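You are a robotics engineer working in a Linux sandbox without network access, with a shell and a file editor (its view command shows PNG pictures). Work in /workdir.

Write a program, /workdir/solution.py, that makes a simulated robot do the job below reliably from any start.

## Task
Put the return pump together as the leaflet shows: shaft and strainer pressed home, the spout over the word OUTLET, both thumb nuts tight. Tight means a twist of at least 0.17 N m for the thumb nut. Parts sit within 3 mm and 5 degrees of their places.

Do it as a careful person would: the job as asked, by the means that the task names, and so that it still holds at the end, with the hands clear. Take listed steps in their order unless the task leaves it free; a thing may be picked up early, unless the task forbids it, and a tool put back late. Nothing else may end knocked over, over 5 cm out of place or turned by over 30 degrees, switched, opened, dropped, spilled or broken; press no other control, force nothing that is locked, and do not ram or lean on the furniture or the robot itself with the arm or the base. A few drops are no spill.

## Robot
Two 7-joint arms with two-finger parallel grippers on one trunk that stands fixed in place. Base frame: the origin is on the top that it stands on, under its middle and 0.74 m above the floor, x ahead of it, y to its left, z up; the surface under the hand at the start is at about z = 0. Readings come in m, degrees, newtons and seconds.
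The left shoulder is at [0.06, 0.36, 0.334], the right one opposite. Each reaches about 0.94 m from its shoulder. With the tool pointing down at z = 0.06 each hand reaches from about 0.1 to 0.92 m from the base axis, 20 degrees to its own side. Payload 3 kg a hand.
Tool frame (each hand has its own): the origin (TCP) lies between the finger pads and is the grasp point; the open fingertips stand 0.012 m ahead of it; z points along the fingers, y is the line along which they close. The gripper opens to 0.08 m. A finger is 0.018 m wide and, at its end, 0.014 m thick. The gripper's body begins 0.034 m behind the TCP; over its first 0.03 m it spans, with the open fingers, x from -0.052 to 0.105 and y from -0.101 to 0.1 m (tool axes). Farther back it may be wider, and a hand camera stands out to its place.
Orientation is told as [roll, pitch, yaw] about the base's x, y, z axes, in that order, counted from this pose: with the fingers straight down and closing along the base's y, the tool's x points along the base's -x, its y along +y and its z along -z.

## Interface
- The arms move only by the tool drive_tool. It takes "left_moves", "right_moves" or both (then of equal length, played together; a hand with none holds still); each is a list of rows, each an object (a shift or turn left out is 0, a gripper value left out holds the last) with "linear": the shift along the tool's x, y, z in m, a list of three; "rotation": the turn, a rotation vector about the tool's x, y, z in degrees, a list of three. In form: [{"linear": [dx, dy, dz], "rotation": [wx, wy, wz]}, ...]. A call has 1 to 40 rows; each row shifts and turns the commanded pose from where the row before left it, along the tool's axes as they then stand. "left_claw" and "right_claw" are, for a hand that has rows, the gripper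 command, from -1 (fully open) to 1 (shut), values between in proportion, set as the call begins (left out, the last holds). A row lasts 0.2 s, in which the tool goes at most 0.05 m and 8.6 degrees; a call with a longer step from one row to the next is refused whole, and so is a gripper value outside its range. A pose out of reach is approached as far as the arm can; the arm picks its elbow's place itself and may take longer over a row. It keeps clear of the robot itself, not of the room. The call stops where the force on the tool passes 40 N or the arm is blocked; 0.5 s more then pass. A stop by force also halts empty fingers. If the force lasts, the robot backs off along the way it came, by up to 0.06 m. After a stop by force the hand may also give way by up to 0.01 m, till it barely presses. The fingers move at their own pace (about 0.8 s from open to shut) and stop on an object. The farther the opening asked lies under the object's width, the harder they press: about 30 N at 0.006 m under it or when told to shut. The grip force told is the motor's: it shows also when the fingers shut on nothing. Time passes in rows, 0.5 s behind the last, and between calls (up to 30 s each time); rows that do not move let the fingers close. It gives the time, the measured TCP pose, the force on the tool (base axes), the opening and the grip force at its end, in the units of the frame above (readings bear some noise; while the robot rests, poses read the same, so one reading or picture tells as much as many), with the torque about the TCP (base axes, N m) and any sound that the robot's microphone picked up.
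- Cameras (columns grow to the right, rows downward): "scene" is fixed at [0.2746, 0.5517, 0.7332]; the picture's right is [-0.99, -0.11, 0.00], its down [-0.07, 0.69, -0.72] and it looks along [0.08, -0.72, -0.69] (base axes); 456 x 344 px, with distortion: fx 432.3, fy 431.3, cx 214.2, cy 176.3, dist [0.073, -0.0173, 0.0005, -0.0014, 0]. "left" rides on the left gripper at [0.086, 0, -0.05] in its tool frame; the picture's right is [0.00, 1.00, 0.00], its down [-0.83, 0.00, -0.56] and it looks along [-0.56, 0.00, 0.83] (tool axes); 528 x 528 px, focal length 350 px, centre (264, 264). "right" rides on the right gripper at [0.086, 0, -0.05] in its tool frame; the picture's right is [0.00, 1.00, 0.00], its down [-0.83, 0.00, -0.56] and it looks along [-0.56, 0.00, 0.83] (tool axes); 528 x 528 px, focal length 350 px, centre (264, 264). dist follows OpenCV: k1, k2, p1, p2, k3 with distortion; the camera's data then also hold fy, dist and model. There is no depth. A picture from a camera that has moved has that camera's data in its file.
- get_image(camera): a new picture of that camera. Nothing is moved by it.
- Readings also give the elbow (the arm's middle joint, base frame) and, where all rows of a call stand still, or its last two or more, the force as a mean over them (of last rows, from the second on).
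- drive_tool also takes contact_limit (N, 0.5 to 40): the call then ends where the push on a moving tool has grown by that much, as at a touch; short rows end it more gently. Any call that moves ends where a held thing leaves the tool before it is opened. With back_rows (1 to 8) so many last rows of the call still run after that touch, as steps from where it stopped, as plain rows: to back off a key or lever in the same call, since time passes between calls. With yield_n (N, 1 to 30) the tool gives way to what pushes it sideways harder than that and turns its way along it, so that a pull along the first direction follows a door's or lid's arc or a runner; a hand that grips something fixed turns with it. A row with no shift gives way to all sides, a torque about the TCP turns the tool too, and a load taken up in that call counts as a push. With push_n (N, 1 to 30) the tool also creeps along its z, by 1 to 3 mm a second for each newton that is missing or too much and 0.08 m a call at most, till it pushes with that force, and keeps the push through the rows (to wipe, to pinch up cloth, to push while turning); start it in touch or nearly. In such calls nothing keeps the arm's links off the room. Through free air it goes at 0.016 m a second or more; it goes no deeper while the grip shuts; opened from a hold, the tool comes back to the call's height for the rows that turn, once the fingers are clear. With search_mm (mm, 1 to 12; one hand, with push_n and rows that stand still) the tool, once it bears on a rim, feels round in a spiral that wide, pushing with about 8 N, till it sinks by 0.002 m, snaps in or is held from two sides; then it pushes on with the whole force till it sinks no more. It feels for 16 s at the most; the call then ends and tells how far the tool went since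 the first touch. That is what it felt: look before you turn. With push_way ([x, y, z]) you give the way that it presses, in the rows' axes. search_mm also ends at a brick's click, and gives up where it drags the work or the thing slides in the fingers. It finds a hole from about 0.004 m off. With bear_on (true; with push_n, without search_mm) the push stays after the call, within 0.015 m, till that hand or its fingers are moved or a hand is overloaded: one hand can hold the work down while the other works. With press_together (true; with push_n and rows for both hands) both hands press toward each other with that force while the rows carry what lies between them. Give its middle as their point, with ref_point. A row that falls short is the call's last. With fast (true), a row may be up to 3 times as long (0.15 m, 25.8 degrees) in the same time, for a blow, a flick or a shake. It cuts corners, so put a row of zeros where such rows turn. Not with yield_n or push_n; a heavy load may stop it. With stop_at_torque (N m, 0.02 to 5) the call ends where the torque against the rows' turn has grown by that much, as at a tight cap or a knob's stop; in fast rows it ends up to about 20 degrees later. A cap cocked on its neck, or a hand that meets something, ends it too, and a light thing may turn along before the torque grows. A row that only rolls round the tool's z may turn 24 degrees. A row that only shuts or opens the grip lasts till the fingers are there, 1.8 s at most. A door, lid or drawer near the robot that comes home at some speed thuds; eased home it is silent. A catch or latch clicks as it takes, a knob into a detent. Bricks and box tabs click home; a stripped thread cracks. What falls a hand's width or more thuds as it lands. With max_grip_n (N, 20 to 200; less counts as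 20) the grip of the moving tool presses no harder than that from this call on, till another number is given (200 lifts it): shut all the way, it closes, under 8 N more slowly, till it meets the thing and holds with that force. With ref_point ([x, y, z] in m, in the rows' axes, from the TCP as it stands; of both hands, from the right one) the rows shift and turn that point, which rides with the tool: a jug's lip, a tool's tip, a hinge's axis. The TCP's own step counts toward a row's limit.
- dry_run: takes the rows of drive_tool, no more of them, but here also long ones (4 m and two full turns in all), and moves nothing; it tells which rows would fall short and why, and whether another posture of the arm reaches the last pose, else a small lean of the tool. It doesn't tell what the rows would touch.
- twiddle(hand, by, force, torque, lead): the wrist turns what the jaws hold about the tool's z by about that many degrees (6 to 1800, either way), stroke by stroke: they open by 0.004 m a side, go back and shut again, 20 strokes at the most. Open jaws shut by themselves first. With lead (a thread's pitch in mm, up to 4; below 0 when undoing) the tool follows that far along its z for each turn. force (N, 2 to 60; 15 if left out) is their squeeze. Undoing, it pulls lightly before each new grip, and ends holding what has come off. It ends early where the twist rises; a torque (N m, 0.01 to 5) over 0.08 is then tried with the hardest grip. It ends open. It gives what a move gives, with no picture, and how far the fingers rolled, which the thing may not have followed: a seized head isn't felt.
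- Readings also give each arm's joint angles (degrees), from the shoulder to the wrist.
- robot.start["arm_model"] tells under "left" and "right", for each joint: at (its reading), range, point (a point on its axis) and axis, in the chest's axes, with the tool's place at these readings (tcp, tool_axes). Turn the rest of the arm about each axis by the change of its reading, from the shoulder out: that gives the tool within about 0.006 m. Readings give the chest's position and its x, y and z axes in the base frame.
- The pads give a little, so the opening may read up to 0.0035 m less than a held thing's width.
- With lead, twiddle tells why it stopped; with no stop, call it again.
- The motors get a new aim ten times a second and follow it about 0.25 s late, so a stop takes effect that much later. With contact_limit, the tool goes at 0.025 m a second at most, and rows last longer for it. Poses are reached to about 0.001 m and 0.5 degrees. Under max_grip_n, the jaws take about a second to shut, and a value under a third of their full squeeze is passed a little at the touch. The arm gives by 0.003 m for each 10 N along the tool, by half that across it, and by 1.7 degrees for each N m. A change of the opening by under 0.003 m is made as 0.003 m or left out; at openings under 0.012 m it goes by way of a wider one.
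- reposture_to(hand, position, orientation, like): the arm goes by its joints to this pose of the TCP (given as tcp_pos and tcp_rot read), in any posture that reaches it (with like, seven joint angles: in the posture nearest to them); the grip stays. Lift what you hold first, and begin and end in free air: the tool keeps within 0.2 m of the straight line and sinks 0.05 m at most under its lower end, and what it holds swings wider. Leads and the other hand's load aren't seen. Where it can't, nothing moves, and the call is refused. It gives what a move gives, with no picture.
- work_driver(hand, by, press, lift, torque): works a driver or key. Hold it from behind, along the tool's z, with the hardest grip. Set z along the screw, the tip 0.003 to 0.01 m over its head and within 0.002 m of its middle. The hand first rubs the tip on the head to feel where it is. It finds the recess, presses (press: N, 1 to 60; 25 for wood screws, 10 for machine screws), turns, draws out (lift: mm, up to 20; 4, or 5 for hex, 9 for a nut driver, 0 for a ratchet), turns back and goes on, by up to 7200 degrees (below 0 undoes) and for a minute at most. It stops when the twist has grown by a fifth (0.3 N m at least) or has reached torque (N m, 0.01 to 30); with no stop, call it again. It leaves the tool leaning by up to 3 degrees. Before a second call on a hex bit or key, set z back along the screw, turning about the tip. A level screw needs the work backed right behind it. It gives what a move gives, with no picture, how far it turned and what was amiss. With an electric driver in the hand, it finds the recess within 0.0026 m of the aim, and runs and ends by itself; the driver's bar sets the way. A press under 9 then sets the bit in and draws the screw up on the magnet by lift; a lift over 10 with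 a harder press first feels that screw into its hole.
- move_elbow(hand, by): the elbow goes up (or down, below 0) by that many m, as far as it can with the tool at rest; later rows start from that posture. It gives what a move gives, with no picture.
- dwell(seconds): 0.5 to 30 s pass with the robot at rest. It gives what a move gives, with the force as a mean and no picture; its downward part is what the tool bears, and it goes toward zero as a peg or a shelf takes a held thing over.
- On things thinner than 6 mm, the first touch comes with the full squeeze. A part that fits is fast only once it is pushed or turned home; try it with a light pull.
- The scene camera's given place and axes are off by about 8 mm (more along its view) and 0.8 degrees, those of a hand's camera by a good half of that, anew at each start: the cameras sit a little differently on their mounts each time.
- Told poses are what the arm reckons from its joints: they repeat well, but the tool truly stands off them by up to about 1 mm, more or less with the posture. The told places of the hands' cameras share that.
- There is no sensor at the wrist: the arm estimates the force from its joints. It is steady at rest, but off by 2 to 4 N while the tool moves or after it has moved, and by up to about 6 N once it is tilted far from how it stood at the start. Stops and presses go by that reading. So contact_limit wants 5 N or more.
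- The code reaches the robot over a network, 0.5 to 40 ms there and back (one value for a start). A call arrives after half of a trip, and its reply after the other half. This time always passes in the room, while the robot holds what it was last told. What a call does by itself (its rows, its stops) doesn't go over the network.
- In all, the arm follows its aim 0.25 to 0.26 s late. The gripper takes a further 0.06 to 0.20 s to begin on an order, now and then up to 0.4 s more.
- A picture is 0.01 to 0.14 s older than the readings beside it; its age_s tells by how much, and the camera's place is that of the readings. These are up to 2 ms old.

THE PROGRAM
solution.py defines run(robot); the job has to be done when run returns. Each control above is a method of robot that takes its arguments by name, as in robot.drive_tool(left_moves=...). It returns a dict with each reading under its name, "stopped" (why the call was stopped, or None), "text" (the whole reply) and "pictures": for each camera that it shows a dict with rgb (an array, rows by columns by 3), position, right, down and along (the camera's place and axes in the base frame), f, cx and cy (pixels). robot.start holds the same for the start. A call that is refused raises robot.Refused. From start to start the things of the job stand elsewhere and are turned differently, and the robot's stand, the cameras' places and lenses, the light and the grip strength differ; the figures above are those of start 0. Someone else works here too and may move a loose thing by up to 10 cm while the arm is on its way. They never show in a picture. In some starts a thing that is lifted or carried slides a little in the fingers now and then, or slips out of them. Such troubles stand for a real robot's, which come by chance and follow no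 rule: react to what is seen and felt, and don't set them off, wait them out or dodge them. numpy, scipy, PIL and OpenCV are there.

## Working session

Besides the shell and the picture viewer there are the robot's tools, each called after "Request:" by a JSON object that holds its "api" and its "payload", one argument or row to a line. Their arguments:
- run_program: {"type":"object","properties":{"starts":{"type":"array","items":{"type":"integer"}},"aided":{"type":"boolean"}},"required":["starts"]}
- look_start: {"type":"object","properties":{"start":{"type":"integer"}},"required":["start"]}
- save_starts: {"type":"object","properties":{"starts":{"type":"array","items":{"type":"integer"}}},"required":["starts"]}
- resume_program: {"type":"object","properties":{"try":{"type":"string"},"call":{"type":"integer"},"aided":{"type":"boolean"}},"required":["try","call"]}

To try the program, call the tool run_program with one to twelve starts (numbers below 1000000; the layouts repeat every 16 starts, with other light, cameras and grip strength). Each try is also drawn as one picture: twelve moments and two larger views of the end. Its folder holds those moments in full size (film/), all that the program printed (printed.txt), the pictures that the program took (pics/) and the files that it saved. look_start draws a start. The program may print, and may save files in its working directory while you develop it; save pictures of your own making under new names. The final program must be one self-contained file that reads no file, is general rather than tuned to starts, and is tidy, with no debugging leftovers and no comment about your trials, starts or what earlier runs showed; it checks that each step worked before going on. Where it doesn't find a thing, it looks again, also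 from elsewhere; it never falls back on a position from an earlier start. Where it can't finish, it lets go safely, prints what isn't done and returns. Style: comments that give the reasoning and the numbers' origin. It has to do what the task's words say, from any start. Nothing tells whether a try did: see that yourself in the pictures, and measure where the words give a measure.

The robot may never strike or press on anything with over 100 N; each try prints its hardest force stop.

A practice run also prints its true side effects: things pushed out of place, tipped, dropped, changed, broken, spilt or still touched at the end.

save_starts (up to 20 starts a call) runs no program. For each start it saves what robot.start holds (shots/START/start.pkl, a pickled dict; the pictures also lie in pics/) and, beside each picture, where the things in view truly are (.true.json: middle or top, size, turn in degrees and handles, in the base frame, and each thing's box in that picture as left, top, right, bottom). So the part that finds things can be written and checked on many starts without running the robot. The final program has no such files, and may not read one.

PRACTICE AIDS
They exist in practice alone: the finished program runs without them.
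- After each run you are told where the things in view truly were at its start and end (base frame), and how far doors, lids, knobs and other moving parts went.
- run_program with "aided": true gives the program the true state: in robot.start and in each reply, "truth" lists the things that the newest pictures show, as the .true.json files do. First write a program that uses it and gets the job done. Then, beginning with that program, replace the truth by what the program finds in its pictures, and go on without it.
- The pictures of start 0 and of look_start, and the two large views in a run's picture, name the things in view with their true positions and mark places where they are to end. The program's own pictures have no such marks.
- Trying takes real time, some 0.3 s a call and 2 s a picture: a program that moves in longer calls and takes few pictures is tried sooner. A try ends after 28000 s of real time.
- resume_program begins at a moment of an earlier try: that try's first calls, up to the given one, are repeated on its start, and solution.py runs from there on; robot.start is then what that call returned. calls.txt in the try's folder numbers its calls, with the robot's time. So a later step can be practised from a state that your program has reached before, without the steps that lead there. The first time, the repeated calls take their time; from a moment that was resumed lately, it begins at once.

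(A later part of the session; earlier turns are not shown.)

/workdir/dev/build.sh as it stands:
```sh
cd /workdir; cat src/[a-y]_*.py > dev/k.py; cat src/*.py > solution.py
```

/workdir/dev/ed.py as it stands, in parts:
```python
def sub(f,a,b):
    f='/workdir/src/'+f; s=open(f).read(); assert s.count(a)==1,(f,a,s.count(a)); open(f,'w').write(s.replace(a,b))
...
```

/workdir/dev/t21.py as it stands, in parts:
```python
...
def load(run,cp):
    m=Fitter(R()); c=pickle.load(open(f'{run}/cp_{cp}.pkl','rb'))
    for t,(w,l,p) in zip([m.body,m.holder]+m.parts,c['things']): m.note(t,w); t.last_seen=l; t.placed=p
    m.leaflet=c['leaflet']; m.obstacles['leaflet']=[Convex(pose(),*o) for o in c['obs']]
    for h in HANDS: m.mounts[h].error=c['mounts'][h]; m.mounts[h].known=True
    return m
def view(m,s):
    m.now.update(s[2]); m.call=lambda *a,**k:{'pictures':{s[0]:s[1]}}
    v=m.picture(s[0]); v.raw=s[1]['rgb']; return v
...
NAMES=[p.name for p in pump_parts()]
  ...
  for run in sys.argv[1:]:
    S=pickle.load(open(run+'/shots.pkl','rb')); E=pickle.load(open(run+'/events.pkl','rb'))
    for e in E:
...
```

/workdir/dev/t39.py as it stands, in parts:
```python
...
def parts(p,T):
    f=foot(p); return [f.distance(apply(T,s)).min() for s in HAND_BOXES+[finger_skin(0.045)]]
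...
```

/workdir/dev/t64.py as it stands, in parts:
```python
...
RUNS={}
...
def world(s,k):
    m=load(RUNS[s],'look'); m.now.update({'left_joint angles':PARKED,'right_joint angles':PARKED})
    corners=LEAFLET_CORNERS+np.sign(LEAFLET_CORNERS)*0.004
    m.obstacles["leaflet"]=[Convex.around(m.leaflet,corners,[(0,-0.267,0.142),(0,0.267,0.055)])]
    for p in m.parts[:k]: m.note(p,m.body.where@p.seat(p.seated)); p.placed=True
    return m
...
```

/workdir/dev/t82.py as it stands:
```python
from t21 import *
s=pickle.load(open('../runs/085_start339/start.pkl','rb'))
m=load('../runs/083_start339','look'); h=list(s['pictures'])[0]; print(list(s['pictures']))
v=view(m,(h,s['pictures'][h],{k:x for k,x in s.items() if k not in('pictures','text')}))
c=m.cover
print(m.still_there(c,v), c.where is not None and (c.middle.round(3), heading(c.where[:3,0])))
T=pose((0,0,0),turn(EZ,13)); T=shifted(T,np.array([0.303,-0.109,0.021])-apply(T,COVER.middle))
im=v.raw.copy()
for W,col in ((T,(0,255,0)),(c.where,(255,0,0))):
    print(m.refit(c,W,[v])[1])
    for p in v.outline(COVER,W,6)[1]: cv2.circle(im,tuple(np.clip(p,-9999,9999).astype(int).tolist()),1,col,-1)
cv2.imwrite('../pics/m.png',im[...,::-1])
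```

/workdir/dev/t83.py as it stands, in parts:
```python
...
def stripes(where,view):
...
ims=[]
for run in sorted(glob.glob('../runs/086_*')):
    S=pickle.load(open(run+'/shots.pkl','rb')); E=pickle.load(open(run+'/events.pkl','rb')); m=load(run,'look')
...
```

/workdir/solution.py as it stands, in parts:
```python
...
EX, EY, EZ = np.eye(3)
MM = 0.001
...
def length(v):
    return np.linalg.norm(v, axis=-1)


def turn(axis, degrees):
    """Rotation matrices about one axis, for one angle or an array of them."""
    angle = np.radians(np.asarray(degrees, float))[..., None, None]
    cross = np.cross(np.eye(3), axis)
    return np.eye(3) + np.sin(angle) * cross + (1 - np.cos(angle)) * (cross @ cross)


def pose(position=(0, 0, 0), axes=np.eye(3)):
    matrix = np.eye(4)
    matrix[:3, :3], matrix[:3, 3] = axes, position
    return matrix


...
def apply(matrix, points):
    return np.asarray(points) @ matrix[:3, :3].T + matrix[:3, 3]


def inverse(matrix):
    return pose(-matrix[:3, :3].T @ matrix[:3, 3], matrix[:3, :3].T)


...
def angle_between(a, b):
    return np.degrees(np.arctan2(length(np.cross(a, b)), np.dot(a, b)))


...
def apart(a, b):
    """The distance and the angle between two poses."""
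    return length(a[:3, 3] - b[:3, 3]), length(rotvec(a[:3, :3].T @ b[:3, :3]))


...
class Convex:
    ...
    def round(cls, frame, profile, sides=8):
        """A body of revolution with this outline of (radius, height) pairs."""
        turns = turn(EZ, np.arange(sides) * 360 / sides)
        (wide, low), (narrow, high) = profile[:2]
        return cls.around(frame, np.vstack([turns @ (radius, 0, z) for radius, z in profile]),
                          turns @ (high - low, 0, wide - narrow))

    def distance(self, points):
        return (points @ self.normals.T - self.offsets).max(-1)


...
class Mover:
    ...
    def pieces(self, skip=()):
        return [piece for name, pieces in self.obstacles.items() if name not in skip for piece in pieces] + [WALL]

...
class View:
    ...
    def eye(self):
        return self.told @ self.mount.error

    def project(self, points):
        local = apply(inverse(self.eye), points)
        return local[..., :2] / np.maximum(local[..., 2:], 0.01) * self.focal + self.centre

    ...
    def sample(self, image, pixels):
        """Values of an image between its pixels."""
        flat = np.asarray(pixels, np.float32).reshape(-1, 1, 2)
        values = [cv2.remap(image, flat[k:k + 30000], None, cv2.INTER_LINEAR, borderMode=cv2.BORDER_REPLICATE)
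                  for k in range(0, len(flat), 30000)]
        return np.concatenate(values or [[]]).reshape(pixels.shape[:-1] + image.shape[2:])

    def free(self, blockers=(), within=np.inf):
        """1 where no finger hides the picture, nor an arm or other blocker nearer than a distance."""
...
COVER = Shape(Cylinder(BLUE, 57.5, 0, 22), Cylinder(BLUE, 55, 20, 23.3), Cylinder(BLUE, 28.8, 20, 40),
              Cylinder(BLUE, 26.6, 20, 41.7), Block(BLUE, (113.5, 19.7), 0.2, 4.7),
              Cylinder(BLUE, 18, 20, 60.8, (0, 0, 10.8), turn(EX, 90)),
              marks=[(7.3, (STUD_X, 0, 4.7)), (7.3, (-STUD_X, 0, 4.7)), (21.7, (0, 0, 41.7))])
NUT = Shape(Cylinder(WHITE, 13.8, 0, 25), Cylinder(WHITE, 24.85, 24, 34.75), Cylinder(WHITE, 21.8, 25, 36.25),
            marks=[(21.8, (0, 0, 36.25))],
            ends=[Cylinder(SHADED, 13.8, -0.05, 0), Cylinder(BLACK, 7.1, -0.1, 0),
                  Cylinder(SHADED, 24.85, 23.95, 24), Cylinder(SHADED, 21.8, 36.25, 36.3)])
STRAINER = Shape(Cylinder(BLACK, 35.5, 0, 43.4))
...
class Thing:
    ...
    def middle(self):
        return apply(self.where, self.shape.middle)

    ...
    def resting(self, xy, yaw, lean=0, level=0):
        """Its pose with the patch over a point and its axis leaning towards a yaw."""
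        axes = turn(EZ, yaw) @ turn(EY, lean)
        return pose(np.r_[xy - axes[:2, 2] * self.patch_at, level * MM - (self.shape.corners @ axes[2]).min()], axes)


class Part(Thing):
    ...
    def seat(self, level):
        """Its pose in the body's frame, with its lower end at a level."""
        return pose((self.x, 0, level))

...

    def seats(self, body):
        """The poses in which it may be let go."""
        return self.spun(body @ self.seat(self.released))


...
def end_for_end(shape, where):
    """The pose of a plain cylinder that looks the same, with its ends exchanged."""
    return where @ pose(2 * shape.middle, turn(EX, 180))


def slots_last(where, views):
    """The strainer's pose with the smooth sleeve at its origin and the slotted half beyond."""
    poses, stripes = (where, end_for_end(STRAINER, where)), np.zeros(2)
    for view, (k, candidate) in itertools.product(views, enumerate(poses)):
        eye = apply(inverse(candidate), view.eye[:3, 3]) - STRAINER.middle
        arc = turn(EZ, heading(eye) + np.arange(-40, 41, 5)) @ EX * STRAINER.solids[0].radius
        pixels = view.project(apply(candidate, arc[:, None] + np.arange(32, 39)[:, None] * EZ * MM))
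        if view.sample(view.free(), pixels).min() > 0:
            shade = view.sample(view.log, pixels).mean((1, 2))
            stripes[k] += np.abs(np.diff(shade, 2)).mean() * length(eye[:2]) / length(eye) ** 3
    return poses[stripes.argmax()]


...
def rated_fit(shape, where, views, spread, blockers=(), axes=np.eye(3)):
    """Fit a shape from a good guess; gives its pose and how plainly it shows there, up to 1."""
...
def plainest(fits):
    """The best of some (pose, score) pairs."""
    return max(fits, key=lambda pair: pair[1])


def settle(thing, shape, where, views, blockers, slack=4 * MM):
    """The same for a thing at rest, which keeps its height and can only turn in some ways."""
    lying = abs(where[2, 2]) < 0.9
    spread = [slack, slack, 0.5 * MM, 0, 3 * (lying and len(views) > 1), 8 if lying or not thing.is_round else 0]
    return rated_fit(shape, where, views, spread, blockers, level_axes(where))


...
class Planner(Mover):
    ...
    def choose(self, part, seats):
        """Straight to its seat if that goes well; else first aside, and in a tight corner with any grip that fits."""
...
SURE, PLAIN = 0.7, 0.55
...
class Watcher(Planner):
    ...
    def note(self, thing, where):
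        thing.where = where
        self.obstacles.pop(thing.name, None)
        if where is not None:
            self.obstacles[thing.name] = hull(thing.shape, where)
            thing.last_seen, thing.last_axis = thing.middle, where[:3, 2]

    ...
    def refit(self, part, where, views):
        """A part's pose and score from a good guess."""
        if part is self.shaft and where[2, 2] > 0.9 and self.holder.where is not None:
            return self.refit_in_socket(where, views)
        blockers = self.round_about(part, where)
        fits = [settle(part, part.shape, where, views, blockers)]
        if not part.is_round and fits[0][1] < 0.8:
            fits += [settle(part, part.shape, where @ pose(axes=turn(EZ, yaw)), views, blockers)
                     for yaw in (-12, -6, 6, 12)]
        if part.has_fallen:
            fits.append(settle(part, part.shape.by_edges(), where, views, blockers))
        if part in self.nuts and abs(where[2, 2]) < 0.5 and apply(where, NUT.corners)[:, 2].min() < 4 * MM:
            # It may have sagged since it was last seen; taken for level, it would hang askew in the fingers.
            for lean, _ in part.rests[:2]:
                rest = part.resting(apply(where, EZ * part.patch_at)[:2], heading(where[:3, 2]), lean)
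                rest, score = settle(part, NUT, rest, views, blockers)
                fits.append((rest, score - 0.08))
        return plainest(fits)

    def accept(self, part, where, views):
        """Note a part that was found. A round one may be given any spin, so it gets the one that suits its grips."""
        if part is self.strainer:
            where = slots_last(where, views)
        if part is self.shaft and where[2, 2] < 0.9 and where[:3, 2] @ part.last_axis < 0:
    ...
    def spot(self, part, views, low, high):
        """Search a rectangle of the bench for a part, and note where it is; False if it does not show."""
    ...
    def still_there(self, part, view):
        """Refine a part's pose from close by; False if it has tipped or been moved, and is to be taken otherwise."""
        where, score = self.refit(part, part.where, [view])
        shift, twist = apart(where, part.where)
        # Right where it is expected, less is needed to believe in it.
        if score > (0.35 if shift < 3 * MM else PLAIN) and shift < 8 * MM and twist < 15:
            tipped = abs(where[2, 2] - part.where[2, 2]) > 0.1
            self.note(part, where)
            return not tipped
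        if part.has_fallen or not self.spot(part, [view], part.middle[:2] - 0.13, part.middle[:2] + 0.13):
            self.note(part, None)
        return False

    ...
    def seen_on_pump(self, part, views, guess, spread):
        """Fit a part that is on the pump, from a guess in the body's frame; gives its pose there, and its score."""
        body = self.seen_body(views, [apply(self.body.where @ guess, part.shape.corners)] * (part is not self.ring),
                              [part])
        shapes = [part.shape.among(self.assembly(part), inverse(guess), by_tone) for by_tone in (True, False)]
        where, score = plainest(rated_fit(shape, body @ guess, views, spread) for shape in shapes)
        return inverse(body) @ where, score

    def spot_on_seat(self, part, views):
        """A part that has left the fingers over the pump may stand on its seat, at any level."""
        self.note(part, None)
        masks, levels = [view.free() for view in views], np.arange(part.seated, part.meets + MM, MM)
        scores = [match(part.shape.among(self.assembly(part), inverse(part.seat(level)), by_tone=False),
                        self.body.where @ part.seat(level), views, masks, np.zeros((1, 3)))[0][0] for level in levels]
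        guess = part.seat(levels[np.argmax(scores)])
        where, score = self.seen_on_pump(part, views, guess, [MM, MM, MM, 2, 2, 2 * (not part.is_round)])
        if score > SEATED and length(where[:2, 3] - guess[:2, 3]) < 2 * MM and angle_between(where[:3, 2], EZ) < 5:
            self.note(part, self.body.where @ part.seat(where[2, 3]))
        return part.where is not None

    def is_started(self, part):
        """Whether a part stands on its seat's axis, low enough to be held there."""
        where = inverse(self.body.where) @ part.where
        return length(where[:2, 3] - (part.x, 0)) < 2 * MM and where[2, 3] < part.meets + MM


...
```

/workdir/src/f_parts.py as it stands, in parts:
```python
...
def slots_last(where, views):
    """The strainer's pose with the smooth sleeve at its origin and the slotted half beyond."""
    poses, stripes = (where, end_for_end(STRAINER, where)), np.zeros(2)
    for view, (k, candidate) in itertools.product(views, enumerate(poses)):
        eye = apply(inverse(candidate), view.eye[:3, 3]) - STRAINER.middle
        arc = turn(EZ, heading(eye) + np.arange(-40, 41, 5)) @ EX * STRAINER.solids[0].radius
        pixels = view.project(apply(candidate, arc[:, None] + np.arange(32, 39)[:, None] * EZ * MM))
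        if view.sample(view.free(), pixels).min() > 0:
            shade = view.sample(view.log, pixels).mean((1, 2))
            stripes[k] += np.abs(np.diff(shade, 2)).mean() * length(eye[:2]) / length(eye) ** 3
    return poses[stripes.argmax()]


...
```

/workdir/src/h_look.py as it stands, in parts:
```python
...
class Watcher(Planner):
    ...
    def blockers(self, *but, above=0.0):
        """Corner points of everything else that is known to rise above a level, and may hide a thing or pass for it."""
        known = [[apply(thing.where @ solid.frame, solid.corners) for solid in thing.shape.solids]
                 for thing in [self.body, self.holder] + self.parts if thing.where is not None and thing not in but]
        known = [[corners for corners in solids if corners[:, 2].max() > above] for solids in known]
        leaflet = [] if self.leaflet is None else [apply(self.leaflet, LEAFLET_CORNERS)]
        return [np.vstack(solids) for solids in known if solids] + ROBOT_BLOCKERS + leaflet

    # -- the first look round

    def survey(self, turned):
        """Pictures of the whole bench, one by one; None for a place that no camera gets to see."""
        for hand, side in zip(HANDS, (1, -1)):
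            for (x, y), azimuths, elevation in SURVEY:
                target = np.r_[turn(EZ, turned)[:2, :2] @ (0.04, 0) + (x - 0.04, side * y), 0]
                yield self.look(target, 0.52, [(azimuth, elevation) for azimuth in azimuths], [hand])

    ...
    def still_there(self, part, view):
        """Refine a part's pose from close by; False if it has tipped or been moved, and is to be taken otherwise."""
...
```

```bash
cd /workdir/dev; cat > e90.py <<'E'
from ed import *
sub('f_parts','''    def seats(self, body):''','''    def look_alikes(self, where):
        """The poses that pass for this one in a picture that misses the cover's spout, or a lying nut's shank."""
        pivot, lying = apply(where, EZ * self.grip_at), abs(where[2, 2]) < 0.5
        yaws = {COVER: [180], NUT: [90, 180, 270] * int(lying)}.get(self.shape, [])
        return [pose(pivot, turn(EZ, yaw)) @ pose(-pivot) @ where for yaw in yaws]

    def seats(self, body):''')
sub('f_parts','''        if view.sample(view.free(), pixels).min() > 0:
            shade = view.sample(view.log, pixels).mean((1, 2))
            stripes[k] += np.abs(np.diff(shade, 2)).mean() * length(eye[:2]) / length(eye) ** 3
''','''        # Round the slots the shade ripples by 0.4 or more, round the sleeve by under 0.05; a hidden end may be either.
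        shade, shown = view.sample(view.log, pixels).mean((1, 2)), view.sample(view.free(), pixels).min() > 0
        ripple = np.abs(np.diff(shade, 2)).mean() if shown else 0.12
        stripes[k] += ripple * max(0, length(eye[:2]) - 2 * radius) / length(eye) ** 3
''')
sub('f_parts','''    poses, stripes = (where, end_for_end(STRAINER, where)), np.zeros(2)''','''    poses, stripes, radius = (where, end_for_end(STRAINER, where)), np.zeros(2), STRAINER.solids[0].radius''')
sub('f_parts','''@ EX * STRAINER.solids[0].radius
''','''@ EX * radius
''')
sub('h_look','''                fits.append((rest, score - 0.08))
        return plainest(fits)
''','''                fits.append((rest, score - 0.08))
        for alike in part.look_alikes(plainest(fits)[0]):
            alike, score = settle(part, part.shape, alike, views, blockers)
            fits.append((alike, score - 0.05))
        where, score = plainest(fits)
        return slots_last(where, views) if part is self.strainer else where, score
''')
sub('h_look','''        if part.has_fallen or not self.spot(part, [view], part.middle[:2] - 0.13''','''        if score > SURE and twist > 45:
            self.accept(part, where, [view])  # it was taken for one of its look-alikes
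        elif part.has_fallen or not self.spot(part, [view], part.middle[:2] - 0.13''')
sub('h_look','''        where, score = plainest(rated_fit(shape, body @ guess, views, spread) for shape in shapes)
        return inverse(body) @ where, score
''','''        fits = [plainest(rated_fit(shape, body @ way, views, spread) for shape in shapes)
                for way in [guess] + part.look_alikes(guess)]
        where, score = plainest(fits[:1] + [(alike, score - 0.05) for alike, score in fits[1:]])
        return inverse(body) @ where, score
''')
sub('h_look','''            self.note(part, self.body.where @ part.seat(where[2, 3]))
        return part.where is not None
''','''            turned = pose(axes=turn(EZ, 0 if where[0, 0] > 0 else 180))
            self.note(part, self.body.where @ part.seat(where[2, 3]) @ turned)
        return part.where is not None
''')
sub('h_look','''        """Whether a part stands on its seat's axis, low enough to be held there."""
        where = inverse(self.body.where) @ part.where
        return length(where[:2, 3] - (part.x, 0)) < 2 * MM and where[2, 3] < part.meets + MM
''','''        """Whether a part stands on its seat's axis, the right way round and low enough to be held there."""
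        where = inverse(self.body.where) @ part.where
        right_way_round = part.is_round or where[0, 0] > 0
        return right_way_round and length(where[:2, 3] - (part.x, 0)) < 2 * MM and where[2, 3] < part.meets + MM
''')
E
cat ed.py; python e90.py; cd ..; sh dev/build.sh; awk 'length>120' solution.py; cp keep/clean6.py solution.py; cat src/c_move.py
```

```text
def sub(f,a,b):
    f='/workdir/src/'+f; s=open(f).read(); assert s.count(a)==1,(f,a,s.count(a)); open(f,'w').write(s.replace(a,b))
def cut(f,a,z,b):
    "replace from a up to (not including) z"
    f='/workdir/src/'+f; s=open(f).read(); assert s.count(a)==1,(f,a,s.count(a)); i=s.index(a); j=s.index(z,i+1) if z else len(s); open(f,'w').write(s[:i]+b+s[j:])
# ------------------------------------------------------------------ moving without knocking things
OPEN = 0.08  # the gripper's full opening
STILL = {"linear": [0, 0, 0], "rotation": [0, 0, 0]}
NO_LOAD = np.zeros((0, 3))
# The trunk as the hand cameras show it: a round foot, a bracket and a pole that leans back by 7 degrees.
TRUNK = [Convex.round(pose(), ((0.049, 0), (0.049, 0.055), (0.04, 0.09))),
         Convex.box(pose(), (-0.135, -0.026, 0.088), (0.072, 0.026, 0.108)),
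         Convex.box(pose((-0.012, 0, 0.1), turn(EY, -7)), (-0.022, -0.022, 0), (0.022, 0.022, 1.0))]
# The robot keeps a hand out of a cone round each arm's foot; dry_run tells its size.
FEET = [Convex.round(pose((0.06, side * 0.36, 0)), ((0.102, 0), (0.089, 0.14)), 24) for side in (1, -1)]
# A wall stands behind the bench, beyond the leaflet.
WALL = Convex(pose(), [-EX], [-0.78])
# Folded out to its own side, an arm leaves the whole work area to the other one.
PARKED = np.array([-95.0, -15, 0, 125, 0, 70, 0])
# A posture in the middle of the work area, with all joints far from their stops.
READY = np.array([35.0, 10, 0, 125, 0, 45, -45])
# Loose parts stand up to 92 mm tall and may have been moved, so free travel stays above them.
TRAVEL_FLOOR = 0.095
TRAVEL_MARGIN = 0.025
# The robot keeps its own distance from itself: a little in straight moves, more when it changes posture.
OWN_MARGIN, REPOSTURE_MARGIN = 0.01, 0.022
# Pairs of balls of one arm that can meet.
_near, _far = np.meshgrid(np.arange(len(BALLS)), np.arange(len(BALLS)), indexing="ij")
_can_meet = (((BALL_LINK[_near] <= 2) & (BALL_LINK[_far] >= 5) & (BALL_CENTRE[_far, 2] > -0.2))
             | (np.isin(BALL_LINK[_near], (3, 5)) & (BALL_CENTRE[_near, 2] < -0.1) & BALL_IS_HAND[_far]))
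SELF_PAIRS = _near[_can_meet], _far[_can_meet]


def other(hand):
    return HANDS[1 - HANDS.index(hand)]


def shortfall(value, wanted):
    """0 from the wanted value on, rising to 1 where nothing is left."""
    return np.clip(1 - value / wanted, 0, None) ** 2


class Mover:
    """Both arms, the obstacles known so far, and the robot's latest readings."""

    def __init__(self, robot):
        self.robot = robot
        self.now = dict(robot.start)
        self.arms = {hand: Arm(hand, robot.start) for hand in HANDS}
        self.obstacles = {}  # name: Convex pieces
        self.load = dict.fromkeys(HANDS, NO_LOAD)  # points of a held part, tool frame
        self.carry_floor = TRAVEL_FLOOR  # the level that clears all loose things but the one to be carried
        self.aim = dict.fromkeys(HANDS)  # the commanded pose of each tool, where it is known
        self.trail = dict.fromkeys(HANDS, ())  # the waypoints of each arm's last travel
        self.setbacks = []  # (hand, tool pose) of grips and seats that did not work out
        self.sounds = []  # of catches: "snap" as one takes, "pop" as it lets go
        self.random = np.random.default_rng(0)

    def call(self, control, **arguments):
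        try:
            reply = getattr(self.robot, control)(**arguments)
        except self.robot.Refused as refusal:
            raise Trouble(f"{control} was refused: {refusal}") from refusal
        self.now = {**{name: value for name, value in self.now.items() if "mean" not in name}, **reply}
        self.sounds += re.findall("snap|pop", str(reply.get("heard", "")))
        return reply

    def tool(self, hand):
        axes = Rotation.from_euler("xyz", self.now[hand + "_tcp_rot"], degrees=True).as_matrix()
        return pose(self.now[hand + "_tcp_pos"], axes @ POINTING_DOWN)

    def joints(self, hand):
        return np.array(self.now[hand + "_joint angles"], float)

    def gap(self, hand):
        return self.now[hand + "_finger_gap"]

    def force(self, hand):
        """The mean force on the tool at rest, which is steady; a move that ends with resting rows tells it too."""
        if hand + "_mean force" not in self.now:
            self.drive(hand, [STILL] * 3)
        return np.array(self.now[hand + "_mean force"], float)

    # -- clearances

    def pieces(self, skip=()):
        return [piece for name, pieces in self.obstacles.items() if name not in skip for piece in pieces] + [WALL]

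    def floor(self, hand):
        """A part is carried no higher than it has to be: the farther it falls if it slips, the farther it rolls."""
        return self.carry_floor if len(self.load[hand]) else TRAVEL_FLOOR

    def hand_room(self, tool, opening, skip=()):
        """Clearance of the gripper's body, and of its fingers, which may come close to the table."""
        rooms = []
        for skin, lift in ((HAND_SKIN, 0.0), (finger_skin(opening), 0.01)):
            points = apply(tool, skin)
            rooms += [points[:, 2].min() + lift] + [p.distance(points).min() for p in self.pieces(skip)]
            rooms += [p.distance(points).min() - 4 * MM for p in TRUNK]
            rooms += [p.distance(points).min() + lift for p in FEET]
        return min(rooms)

    def arm_room(self, hand, joints, travelling=True, neighbour=None, own_margin=REPOSTURE_MARGIN):
        """Clearance of each posture; at work the gripper itself is left to hand_room."""
        arm = self.arms[hand]
        balls = arm.balls(joints)
        near, far = SELF_PAIRS
        room = (length(balls[:, near] - balls[:, far]) - BALL_RADIUS[near] - BALL_RADIUS[far]).min(1)
        moving = BALL_LINK > 0
        centres, radii, is_hand = balls[:, moving], BALL_RADIUS[moving], BALL_IS_HAND[moving]
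        if len(self.load[hand]):
            axes, origins = arm.frames(joints)
            held = origins[:, 7:] + self.load[hand] @ axes[:, 7].transpose(0, 2, 1)
            fixed = BALL_LINK <= 2
            room = np.minimum(room, (length(held[:, :, None] - balls[:, None, fixed])
                                     - BALL_RADIUS[fixed]).min((1, 2)))
            centres = np.concatenate([centres, held], 1)
            radii, is_hand = np.r_[radii, np.zeros(held.shape[1])], np.r_[is_hand, np.ones(held.shape[1], bool)]
        others = self.arms[other(hand)].balls(self.joints(other(hand)) if neighbour is None else neighbour)[0]
        room = np.minimum(room, (length(centres[:, :, None] - others) - radii[:, None] - BALL_RADIUS).min((1, 2)))
        if not travelling:
            centres, radii = centres[:, ~is_hand], radii[~is_hand]
        for piece in TRUNK:
            room = np.minimum(room, (piece.distance(centres) - radii).min(1))
        room = room - own_margin
        floor = self.floor(hand) - TRAVEL_MARGIN if travelling else 0.0
        room = np.minimum(room, (centres[..., 2] - floor - radii).min(1))
        for piece in self.pieces():
            room = np.minimum(room, (piece.distance(centres) - radii).min(1))
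        return room

    def best_posture(self, hand, tools, start=None):
        """Cost and posture at the first of some poses that the arm is to pass in straight lines."""
        arm, neighbour = self.arms[hand], self.parked(other(hand), tools[-1][:3, 3])
        joints = arm.postures(tools[-1], step=6.0)
        joints = joints[arm.slack(joints) > 3]
        cost = np.zeros(len(joints))
        for k, tool in enumerate(tools[::-1]):
            if k and len(joints):
                joints = arm.nearby(joints, tool)
                reached = np.nan_to_num(arm.slack(joints), nan=-1) > 3
                joints, cost = joints[reached], cost[reached]
            if not len(joints):
                return np.inf, None
            room = self.arm_room(hand, joints, k == len(tools) - 1, neighbour, OWN_MARGIN)
            # Near a singular posture the arm follows straight lines badly and misjudges forces.
            agility = np.linalg.svd(arm.jacobian(joints) * np.array([1, 1, 1, 0.3, 0.3, 0.3])[:, None])[1][:, -1]
            here = 6 * shortfall(room, 0.04) + 4 * shortfall(arm.slack(joints), 22) + 6 * shortfall(agility, 0.07)
            joints, cost = joints[room > 0.004], np.maximum(cost, here)[room > 0.004]
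        if not len(joints):
            return np.inf, None
        # Prefer the elbow up, as the robot itself does, and a short way there.
        start = self.joints(hand) if start is None else start
        cost = cost + (joints[:, 2] / 90) ** 2 + (joints[:, 1] / 120) ** 2 + np.abs(joints - start).max(1) / 300
        return cost.min(), joints[cost.argmin()]

    # -- travel in joint space

    def path(self, hand, goal):
        """Joint waypoints with clear straight ways between them."""
        ends = np.array([self.joints(hand), goal])
        end_room = self.arm_room(hand, ends)

        def clear(a, b, grace=0.0):
            way = np.linspace(a, b, int(np.abs(b - a).max() / 2) + 2)
            # The margin builds up gradually from an end that is itself close to something.
            from_ends = np.abs(way[:, None] - ends).max(2)
            wanted = np.minimum(TRAVEL_MARGIN, (end_room - 0.003 + from_ends * 0.0006).min(1))
            return (self.arm_room(hand, way) >= wanted - grace).all()

        corners = self.any_path(hand, ends, clear)
        return self.drawn_low(hand, [ends[0]] + corners, clear)[1:] if len(self.load[hand]) else corners

    def drawn_low(self, hand, corners, clear):
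        """Make a way lower and shorter, by ever smaller random changes to its corners that keep it clear."""
        arm = self.arms[hand]
        way = np.linspace(*corners, 3) if len(corners) == 2 else np.array(corners)

        def burden(ways):
            tcp = arm.frames(np.linspace(ways[:, :-1], ways[:, 1:], 7).reshape(-1, 7))[1][:, 7]
            tcp = tcp.reshape(7, len(ways), -1, 3)
            aloft = (length(np.diff(tcp, axis=0)) * (tcp[1:, ..., 2] + tcp[:-1, ..., 2]) / 2).sum((0, 2))
            return aloft + length(np.diff(ways, axis=1)).sum(1) / 10000  # needless turns of the joints count a little

        for spread in np.geomspace(25, 3, 16):
            ways = np.repeat(way[None], 120, 0)
            ways[1:, 1:-1] += self.random.normal(size=ways[1:, 1:-1].shape) * spread * self.random.random((119, 1, 7))
            burdens = burden(ways)
            better = (burdens < burdens[0]) & (arm.slack(ways[:, 1:-1]).min(1) > 5)
            trials = ways[better][burdens[better].argsort()[:8]]
            way = next((trial for trial in trials if all(map(clear, trial, trial[1:]))), way)
        return list(way)

    def any_path(self, hand, ends, clear):
        """The direct way, else a low detour, else a way between two growing trees."""
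        arm, (start, goal) = self.arms[hand], ends
        if clear(start, goal):
            return [goal]
        detours = start + self.random.uniform(0.1, 0.9, (400, 1)) * (goal - start)
        detours += self.random.normal(size=(400, 7)) * np.linspace(3, 30, 400)[:, None]
        detours = detours[(arm.slack(detours) > 5) & (self.arm_room(hand, detours) > TRAVEL_MARGIN)]
        effort = length(detours[:, None] - ends).sum(1) + 300 * arm.frames(detours)[1][:, 7, 2]
        for detour in detours[effort.argsort()[:80]]:
            if clear(start, detour) and clear(detour, goal):
                return [detour, goal]
        trees = [[[start]], [[goal]]]  # each branch lists the waypoints from its root
        # The way that led into a narrow place also leads out of it, though the arm stands a degree or two beside it.
        for point in self.trail[hand][::-1]:
            if clear(trees[0][-1][-1], point, grace=6 * MM):
                trees[0].append(trees[0][-1] + [point])
        for attempt in range(900):
            grown, facing = trees[attempt % 2], trees[1 - attempt % 2]
            aim = self.random.normal(ends[attempt % 2] * 0.5 + ends.mean(0) * 0.5, 25 + attempt / 10)
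            aim = np.clip(aim, arm.low + 8, arm.high - 8)
            branch = min(grown, key=lambda b: length(b[-1] - aim))
            point = branch[-1] + (aim - branch[-1]) * min(1, self.random.uniform(15, 70) / length(aim - branch[-1]))
            if not clear(branch[-1], point):
                continue
            grown.append(branch + [point])
            partner = min(facing, key=lambda b: length(b[-1] - point))
            if clear(point, partner[-1]):
                way = grown[-1] + partner[::-1]
                way = way[::-1] if attempt % 2 else way
                short, k = [], 0
                while k < len(way) - 1:
                    k = next(j for j in range(len(way) - 1, k, -1) if j == k + 1 or clear(way[k], way[j]))
                    short.append(way[k])
                return short
        raise Trouble(f"no clear way for the {hand} arm")

    def travel(self, hand, goal):
        """Go to a posture, in legs so short that the robot takes each by the direct way that was checked."""
        corners = self.path(hand, goal)
        self.trail[hand] = [self.joints(hand)] + corners[:-1]
        for corner in corners:
            start = self.joints(hand)
            if np.abs(corner - start).max() > 1:
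                for joints in np.linspace(start, corner, int(np.abs(corner - start).max() / 50) + 2)[1:]:
                    self.leg(hand, joints)

    def leg(self, hand, joints, halve=2):
        """Rows carry a part gently, but only reposture_to also sets the elbow; each stands in for the other."""
        arm = self.arms[hand]
        tools = [arm.tool(q) for q in np.linspace(self.joints(hand), joints, 5)[1:]]
        elbow_up = max(abs(self.joints(hand)[2]), abs(joints[2])) < 60  # else rows stray from the checked postures
        if len(self.load[hand]) and elbow_up and self.in_reach(hand, *tools):
            self.glide(hand, *tools, step=0.02)
            if np.abs(self.joints(hand) - joints).max() < 12:
                return
        angles = Rotation.from_matrix(tools[-1][:3, :3] @ POINTING_DOWN).as_euler("xyz", degrees=True)
        try:
            reply = self.call("reposture_to", hand=hand, position=tools[-1][:3, 3].tolist(),
                              orientation=angles.tolist(), like=joints.tolist())
        except Trouble:
            if halve and np.abs(self.joints(hand) - joints).max() > 15:
                self.leg(hand, (self.joints(hand) + joints) / 2, halve - 1)
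                return self.leg(hand, joints, halve - 1)
            reply = self.glide(hand, tools[-1])
        self.aim[hand] = None if reply["stopped"] else tools[-1]
        if reply["stopped"] or np.abs(self.joints(hand) - joints).max() > 35:
            raise Trouble(f"the {hand} arm did not arrive: {reply['stopped']}")

    def parked(self, hand, point):
        """The posture in which this arm is least in the way of work at a point: turned right away from it."""
        here, way = self.joints(hand), (point - self.arms[hand].shoulder)[:2] * (1, self.arms[hand].sign[0])
        folded = here[0] < -75 and np.abs(here - PARKED)[1:].max() < 20
        if len(self.load[hand]) or (folded and length(way) > 0.33):
            return here  # with a part in its hand, too, it stays where it is
        return PARKED if length(way) > 0.33 else np.r_[np.clip(heading(way) - 180, -150, -80), PARKED[1:]]

    def make_way(self, hand, point):
        """Park the other arm, so that this one can work at a point."""
        goal = self.parked(other(hand), point)
        if np.abs(self.joints(other(hand)) - goal).max() > 20:
            self.travel(other(hand), goal)

    def go(self, hand, way):
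        """Bring a hand to the first of some poses, in a posture from which it can pass through the others."""
        try:
            self.make_way(hand, way[-1][:3, 3])
            joints = self.best_posture(hand, way)[1]
            if joints is None:
                raise Trouble(f"the {hand} arm has no posture for that")
            self.travel(hand, joints)
        except Trouble:
            self.setbacks.append((hand, way[-1]))
            raise

    # -- straight moves

    def commanded(self, hand):
        """Rows count from the commanded pose, which friction and contact keep a little off the true one."""
        return self.tool(hand) if self.aim[hand] is None else self.aim[hand]

    def rows(self, hand, targets, step):
        """The robot rounds each row to 0.1 mm, so what one row loses by that is made up in the next."""
        rows, start = [], self.commanded(hand)
        here = start
        for target in targets:
            distance, angle = apart(start, target)
            count = int(max(distance / step, angle / 8) - 0.01) + 1
            for k in range(1, count + 1):
                move = inverse(here) @ between(start, target, k / count)
                linear, rotation = move[:3, 3].round(4), rotvec(move[:3, :3]).round(1)
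                rows.append({"linear": linear.tolist(), "rotation": rotation.tolist()})
                here = here @ pose(linear, from_rotvec(rotation))
            start = target
        return rows

    def drive(self, hand, rows, opening=None, **options):
        if opening is not None:
            options[hand + "_claw"] = float(np.clip(1 - 2 * opening / OPEN, -1, 1))
        reply = self.call("drive_tool", **{hand + "_moves": rows}, **options)
        if reply["stopped"] or "push_n" in options or "out of reach" in reply["text"]:
            self.aim[hand] = None
        elif self.aim[hand] is not None:
            for row in rows:
                self.aim[hand] = self.aim[hand] @ pose(row["linear"], from_rotvec(row["rotation"]))
        return reply

    def line(self, hand, *targets, step=0.025, rest=0, **options):
        """Go through some poses in straight lines, unless something stops the hand."""
        self.aim[hand] = self.commanded(hand)
        rows = self.rows(hand, targets, step) + [STILL] * rest
        for first in range(0, len(rows), 40):
            reply = self.drive(hand, rows[first:first + 40], **options)
            if self.aim[hand] is None:
                break
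        return reply

    def glide(self, hand, *targets, **options):
        """A straight move that is to meet nothing."""
        reply = self.line(hand, *targets, **options)
        if reply["stopped"] or length((self.tool(hand) - targets[-1])[:3, 3]) > 6 * MM:
            self.aim[hand] = None
            raise Trouble(f"the {hand} hand did not arrive: {reply['stopped'] or 'out of reach'}")
        return reply

    def in_reach(self, hand, *targets):
        rows = self.rows(hand, targets, 0.04)
        return len(rows) <= 40 and "fall short" not in self.call("dry_run", **{hand + "_moves": rows})["text"]

    def fingers(self, hand, opening, **options):
        return self.drive(hand, [STILL], opening, **options)

Traceback (most recent call last):
  File "/workdir/dev/e90.py", line 2, in <module>
    sub('f_parts','''    def seats(self, body):''','''    def look_alikes(self, where):
    ~~~^^^^^^^^^^^^^^^^^^^^^^^^^^^^^^^^^^^^^^^^^^^^^^^^^^^^^^^^^^^^^^^^^^^^^^^^^^^^^^^^
  File "/workdir/dev/ed.py", line 2, in sub
    f='/workdir/src/'+f; s=open(f).read(); assert s.count(a)==1,(f,a,s.count(a)); open(f,'w').write(s.replace(a,b))
                           ~~~~^^^
FileNotFoundError: [Errno 2] No such file or directory: '/workdir/src/f_parts'
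```

```bash
cd /workdir/dev; sed -i "s/'f_parts'/'f_parts.py'/; s/'h_look'/'h_look.py'/" e90.py; python e90.py; cd ..; sh dev/build.sh; awk 'length>120' solution.py; cp keep/clean6.py solution.py; cd dev; python t82.py; cat > t84.py <<'E'
# look-alike priors must be corrected by still_there; true priors must be kept; first look keeps the strainer's way
from t21 import *
bad=n=0
for run in sorted(glob.glob('../runs/086_*')):
    S=pickle.load(open(run+'/shots.pkl','rb')); E=pickle.load(open(run+'/events.pkl','rb')); m=load(run,'look')
    first=min(e[1] for e in E); V=[view(m,s) for s in S[:first]]
    w=m.strainer.where
    print(run[-3:],'first look',[round(apart(slots_last(g,V),w)[1]) for g in (w,end_for_end(STRAINER,w))],'single',[round(apart(slots_last(w,[v]),w)[1]) for v in V],flush=True); del V
    for e in E:
        if e[2]!='refit' or e[3] not in NAMES[3:]: continue
        _,ns,_,name,prior,w=e[:6]; part=m.parts[NAMES.index(name)]; s=S[ns-1]
        T=[t for t in s[2]['truth'] if name.split()[-1] in t['name']]; c=apply(w,part.shape.middle)
        if not T or min(length(c-t['centre']) for t in T)>0.004: continue
        v=view(m,s)
        if length(v.project(c)-264)>200: continue
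        for k,g in enumerate([w]+part.look_alikes(w)+[end_for_end(STRAINER,w)]*(part is m.strainer)):
            m.note(part,g); r=m.still_there(part,v); n+=1
            ok=r==(k==0) and part.where is not None and length((part.where-w)[:3,3])<0.003 and angle_between(part.where[:3,2],w[:3,2])<15 and (part.is_round or apart(part.where,w)[1]<5)
            if not ok: bad+=1; print('  BAD',ns,name,k,r,part.where is not None and apart(part.where,w))
        m.note(part,w)
print(bad,n)
E
python t84.py
```

```text
['right']
False (array([ 0.296, -0.076,  0.021]), np.float64(-167.0307175868768))
0.81453434018061
0.7633462516992063
219 first look [0, 0] single [0, 0, 0, 0, 0, 0, 0, 0, 0, 0, 0, 0, 0, 0, 0, 0, 0, 0]
220 first look [0, 0] single [0, 0, 0, 0, 0, 180, 0, 0, 0, 0, 0, 0, 0, 0, 0, 0, 0, 0]
221 first look [0, 0] single [0, 0, 0, 0, 0, 0, 0, 0, 0, 0, 0, 180, 0, 0, 180, 180, 180, 0]
  BAD 23 first thumb nut 2 False False
222 first look [0, 0] single [0, 0, 0, 0, 0, 0, 0, 0, 0, 0, 0, 0, 0, 0, 0, 0, 0, 0]
  BAD 24 second thumb nut 1 False False
  BAD 24 second thumb nut 2 False False
  BAD 24 second thumb nut 3 False False
223 first look [0, 0] single [0, 0, 0, 0, 0, 0, 0, 0, 0, 0, 0, 0, 0, 0, 0, 0, 0, 0]
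224 first look [0, 0] single [0, 180, 0, 180, 0, 180, 0, 0, 0, 180, 0, 180, 0, 0, 0, 0, 180, 0]
225 first look [0, 0] single [180, 0, 0, 0, 0, 0, 0, 0, 0, 0, 180, 180, 0, 0, 0, 0, 0, 0]
  BAD 25 second thumb nut 1 False False
  BAD 25 second thumb nut 2 False False
  BAD 25 second thumb nut 3 False False
226 first look [0, 0] single [0, 0, 0, 0, 0, 180, 0, 0, 0, 0, 0, 0, 0, 0, 180, 0, 0, 0]
227 first look [0, 0] single [0, 0, 0, 0, 0, 0, 0, 0, 0, 0, 0, 180, 0, 180, 180, 180, 0, 0]
  BAD 24 first thumb nut 1 False (np.float64(0.006666110779695731), np.float64(13.328668827613681))
  BAD 24 first thumb nut 2 False (np.float64(0.006667211235238279), np.float64(13.345216130264152))
  BAD 24 first thumb nut 3 False (np.float64(0.006668408752940194), np.float64(13.344281429305639))
228 first look [0, 0] single [0, 0, 0, 0, 0, 0, 0, 0, 0, 0, 180, 180, 0, 0, 180, 180, 0, 0]
  BAD 22 first thumb nut 2 False False
229 first look [0, 0] single [0, 0, 180, 0, 0, 0, 0, 0, 0, 180, 180, 180, 0, 0, 0, 180, 180, 0]
  BAD 22 first thumb nut 1 False False
  BAD 22 first thumb nut 2 False False
230 first look [0, 0] single [0, 0, 0, 0, 0, 0, 0, 0, 0, 0, 0, 0, 0, 0]
  BAD 18 first thumb nut 2 False False
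  BAD 18 first thumb nut 3 False False
  BAD 20 second thumb nut 1 False False
  BAD 20 second thumb nut 2 False False
  BAD 20 second thumb nut 3 False False
18 348
```

```bash
cd /workdir/dev; python - <<'E'
from ed import *
sub('f_parts.py','''    return poses[stripes.argmax()]''','''    return poses[int(stripes[1] > 1.01 * stripes[0])]''')
E
cat t64.py; cat ../runs/081_start332/printed.txt; sed -n '/^HAND_BOXES/,/^class Arm/p' ../src/b_arm.py; grep -n "def finger_skin" -A12 ../src/b_arm.py
```

```text
# Monte Carlo: moved (3-10 cm) or dropped parts; keeps the cases without a plan
from t21 import *
RUNS={}
for r in sorted(glob.glob('../runs/0[34567]*_start*')):
    if glob.glob(r+'/cp_look.pkl'): RUNS[int(r.split('start')[1])%16]=r
def world(s,k):
    m=load(RUNS[s],'look'); m.now.update({'left_joint angles':PARKED,'right_joint angles':PARKED})
    corners=LEAFLET_CORNERS+np.sign(LEAFLET_CORNERS)*0.004
    m.obstacles["leaflet"]=[Convex.around(m.leaflet,corners,[(0,-0.267,0.142),(0,0.267,0.055)])]
    for p in m.parts[:k]: m.note(p,m.body.where@p.seat(p.seated)); p.placed=True
    return m
def free(m,p,w,margin):
    c=apply(w,p.skin) if p.shape is not RING else apply(w,p.shape.corners)
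    room=min(q.distance(c+EZ*MM).min() for q in m.pieces([p.name])+TRUNK)
    foot=min(length(c[:,:2]-a.shoulder[:2]+[dx,0]).min()-r for a in m.arms.values() for dx,r in ((0,0.065),(0.07,0.085)))
    return room>margin and foot>margin
def sample(m,p,rng,kind):
    for _ in range(200):
        if kind=='move':
            w=shifted(p.where,turn(EZ,rng.uniform(0,360))@EX*rng.uniform(0.03,0.1))
            if free(m,p,w,0.01): return w
        else:
            lean=[l for l,_ in p.rests if l%180] or [0]
            lean=lean[rng.integers(len(lean))] if rng.random()<0.8 else 0
            at=p.middle[:2]+rng.normal(0,0.04,2) if kind=='drop' else p.middle[:2]+(m.body.middle-p.middle)[:2]*rng.uniform(0.3,1.2)+rng.normal(0,0.07,2)
            w=p.resting(at,rng.uniform(0,360),lean)
            if free(m,p,w,0): return w
if __name__=='__main__':
    half=int(sys.argv[1]); rng=np.random.default_rng(half); bad=[]; n=0
    for rep in range(int(sys.argv[2])):
      for s in sorted(RUNS)[half::2]:
        for k,kind in [(k,'move') for k in (1,3,4,5,6)]+[(k,d) for k in range(7) for d in ('drop','far')]:
            m=world(s,k); p=m.parts[k]
            if p.where is None: continue
            w=sample(m,p,rng,kind)
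            if w is None: continue
            m.accept(p,w,[]); t=time.time(); pl=m.choose(p,p.seats(m.body.where)); n+=1
            if not pl or pl.cost>9:
                print(s,p.name,kind,(p.middle[:2]*1000).round(),f'y{heading(w[:3,2]):.0f} t{angle_between(w[:3,2],EZ):.0f}','foot',round(1000*min(length(p.middle[:2]-a.shoulder[:2]) for a in m.arms.values())),pl and round(pl.cost,1),f'{time.time()-t:.0f}s',n,flush=True)
                bad.append((s,k,kind,p.where,pl and pl.cost)); pickle.dump(bad,open(f'mc{half}.pkl','wb'))
    print('total',n)
impeller: it does not show on its seat
strainer: the left hand did not arrive: stopped in row 7 (left hand): the held thing left the tool; the commanded pose is now the measured one
strainer: no grip on it is in reach
strainer: no grip on it is in reach
strainer: no grip on it is in reach
strainer: no grip on it is in reach
strainer: no grip on it is in reach
strainer: no grip on it is in reach
strainer: no grip on it is in reach
strainer: no grip on it is in reach
strainer: no grip on it is in reach
strainer: no grip on it is in reach
Stopped: the strainer could not be fitted
Not done: strainer not fitted
HAND_BOXES = [box_skin((-0.022, -0.102, -0.1), (0.022, 0.102, -0.034), 0.018),
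              box_skin((-0.052, -0.02, -0.1), (0.03, 0.02, -0.036), 0.018),
              box_skin((0.072, -0.016, -0.075), (0.108, 0.016, -0.036), 0.018)]
HAND_SKIN = np.vstack(HAND_BOXES)
# A finger is 18 mm wide, 14 mm thick at its tip and 26 mm at its root.
FINGER = np.vstack([box_skin((-0.009, 0, -0.012), (0.009, 0.014, 0.012), 0.004),
                    box_skin((-0.011, 0.002, -0.034), (0.011, 0.026, -0.022), 0.012)])


def finger_skin(opening):
    """Points on both fingers."""
    finger = FINGER + EY * opening / 2
    return np.vstack([finger, finger * (1, -1, 1)])


class Arm:
44:def finger_skin(opening):
45-    """Points on both fingers."""
46-    finger = FINGER + EY * opening / 2
47-    return np.vstack([finger, finger * (1, -1, 1)])
48-
49-
50-class Arm:
51-    """Forward and inverse kinematics of one arm, in the joint angles that the robot tells."""
52-
53-    def __init__(self, hand, start):
54-        model = start["arm_model"][hand]
55-        self.shoulder = np.array(model["point"][0]) + start["chest position"]
56-        self.low, self.high = np.array(model["range"]).T
```

```bash
cd /workdir; sh dev/build.sh; cp keep/clean6.py solution.py; cd dev; cat x14.py; ls -la foot.pkl ../runs/*/foot.pkl; cat > t85.py <<'E'
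# parts that have rolled against an arm's foot
from t64 import *
def against(m,p,rng):
    for _ in range(100):
        side=rng.choice([1,-1]); az=-side*rng.uniform(-30,100); lean=[l for l,_ in p.rests if l%180]; lean=lean[rng.integers(len(lean))]
        yaw=az+rng.choice([90,-90])+(rng.normal(0,15) if rng.random()<0.6 else rng.uniform(0,180)); c=np.array([0.06,side*0.36])
        for r in np.arange(0.08,0.16,0.001):
            w=p.resting(c+r*(turn(EZ,az)@EX)[:2],yaw,lean)
            if length(apply(w,p.skin)[:,:2]-c).min()>0.078+0.008*(abs(az)>75): break
        if min(q.distance(apply(w,p.skin)+EZ*MM).min() for q in m.pieces([p.name]))>0.02: return w,round(az*-side),round((yaw-az+180)%360-180),round(r,3)
if __name__=='__main__':
    half=int(sys.argv[1]); rng=np.random.default_rng(half); n=bad=0
    for s in sorted(RUNS)[half::2]:
        for k in (4,6,5,6,1):
            m=world(s,k); p=m.parts[k]; w,*info=against(m,p,rng)
            m.accept(p,w,[]); t=time.time(); pl=m.choose(p,p.seats(m.body.where)); n+=1; bad+=pl is None
            print(s,p.name,info,pl and (round(pl.cost,1),pl.hand,round(pl.width*1000),(pl.held[:3,3]*1000).round(),pl.held[:3,1].round(1)),f'{time.time()-t:.0f}s',flush=True)
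    print('bad',bad,n)
E
(OMP_NUM_THREADS=1 timeout 560 python t85.py 0 > /tmp/a0.txt 2>&1 &  OMP_NUM_THREADS=1 timeout 560 python t85.py 1 > /tmp/a1.txt 2>&1; wait); cat /tmp/a0.txt /tmp/a1.txt | sed 's/np.float64//g; s/array//g'
```

```text
def run(robot):
    m=D(robot); rng=np.random.default_rng(int(abs(robot.start['left_tcp_pos'][0])*1e4)); out=[]
    m.obstacles['leaflet']=[Convex.box(pose(),(0.42,-0.6,0),(0.8,0.6,0.28)),Convex.box(pose(),(0.05,-0.7,0),(0.8,0.7,0.1))]
    for h in HANDS: m.glide(h,shifted(m.tool(h),EZ*max(0,0.42-m.tool(h)[2,3])))
    for h in HANDS: m.travel(h,PARKED)
    for h,side in (('left',-1),('right',1)):
        foot=np.array([0.06,0.36*side,0])
        for spin in range(0,360,60):
            H=pose((0.24,0.2*side,0.2),turn(EZ,spin)@POINTING_DOWN)
            try:
                m.make_way(h,foot+(0.1,-0.08*side,0)); q=m.best_posture(h,[H])[1]
                if q is None: continue
                m.travel(h,q)
            except Trouble as e: m.log('setup',e); continue
            for k in range(70):
                if k%10==0: m.fingers(h,rng.choice([0.0,0.04,0.08]))
                az=-side*rng.uniform(10,130); d=turn(EZ,az)@EX
                R=turn(turn(EZ,az+rng.uniform(-110,110))@EY,rng.uniform(0,50))@turn(EZ,spin+rng.uniform(-35,35))@POINTING_DOWN
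                z=rng.uniform(0.012,0.045)
                # begin where the model has 30 mm of room
                for r in np.arange(0.3,0.03,-0.002):
                    T=pose(foot+d*r+EZ*z,R); f=FEET[side<0]
                    if min(f.distance(apply(T,HAND_SKIN)).min(),f.distance(apply(T,finger_skin(m.gap(h)))).min())<0.03: break
                if not len(m.arms[h].postures(T,8.0)): continue
                m.aim[h]=None; rows=[]; here=m.tool(h); Ts=[shifted(T,EZ*0.1),T]+[shifted(T,-d*0.002*j) for j in range(1,38)]
                for U in Ts:
                    mv=inverse(here)@U; l,w=mv[:3,3].round(4),rotvec(mv[:3,:3]).round(1); rows.append({'linear':l.tolist(),'rotation':w.tolist()}); here=here@pose(l,from_rotvec(w))
                try: txt=robot.dry_run(**{h+'_moves':rows})['text']
                except robot.Refused as e: txt='REF '+str(e)
                out.append((h,Ts,m.gap(h),m.joints(h),m.joints(other(h)),txt))
            pickle.dump(out,open('foot.pkl','wb'))
        m.travel(h,PARKED)
    print(len(out),sum("body" in o[-1] for o in out)); print(out[0][-1][:600])
-rw-r--r-- 1 agent agent 5518994 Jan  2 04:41 ../runs/071_start4/foot.pkl
0 first thumb nut [5, 82, (0.091)] None 61s
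0 strainer [89, 8, (0.109)] None 38s
0 second thumb nut [92, -125, (0.103)] None 63s
0 strainer [65, 82, (0.097)] None 34s
0 impeller [9, -92, (0.098)] None 38s
2 first thumb nut [57, -21, (0.103)] None 52s
2 strainer [100, 27, (0.114)] None 35s
2 second thumb nut [59, 98, (0.092)] None 59s
2 strainer [10, -92, (0.096)] None 34s
2 impeller [17, -67, (0.101)] None 34s
4 first thumb nut [14, -49, (0.098)] None 57s
4 strainer [1, -109, (0.101)] None 34s
1 first thumb nut [94, 146, (0.103)] None 58s
1 strainer [-26, -101, (0.098)] None 33s
1 second thumb nut [72, 91, (0.091)] None 59s
1 strainer [-4, 90, (0.096)] None 34s
1 impeller [30, -88, (0.097)] None 36s
3 first thumb nut [47, 2, (0.103)] None 56s
3 strainer [36, -81, (0.097)] None 32s
3 second thumb nut [59, -79, (0.091)] None 61s
3 strainer [31, -89, (0.096)] None 34s
3 impeller [64, -39, (0.126)] None 35s
5 first thumb nut [53, -63, (0.093)] None 57s
5 strainer [33, 101, (0.098)] None 31sls: cannot access 'foot.pkl': No such file or directory
```

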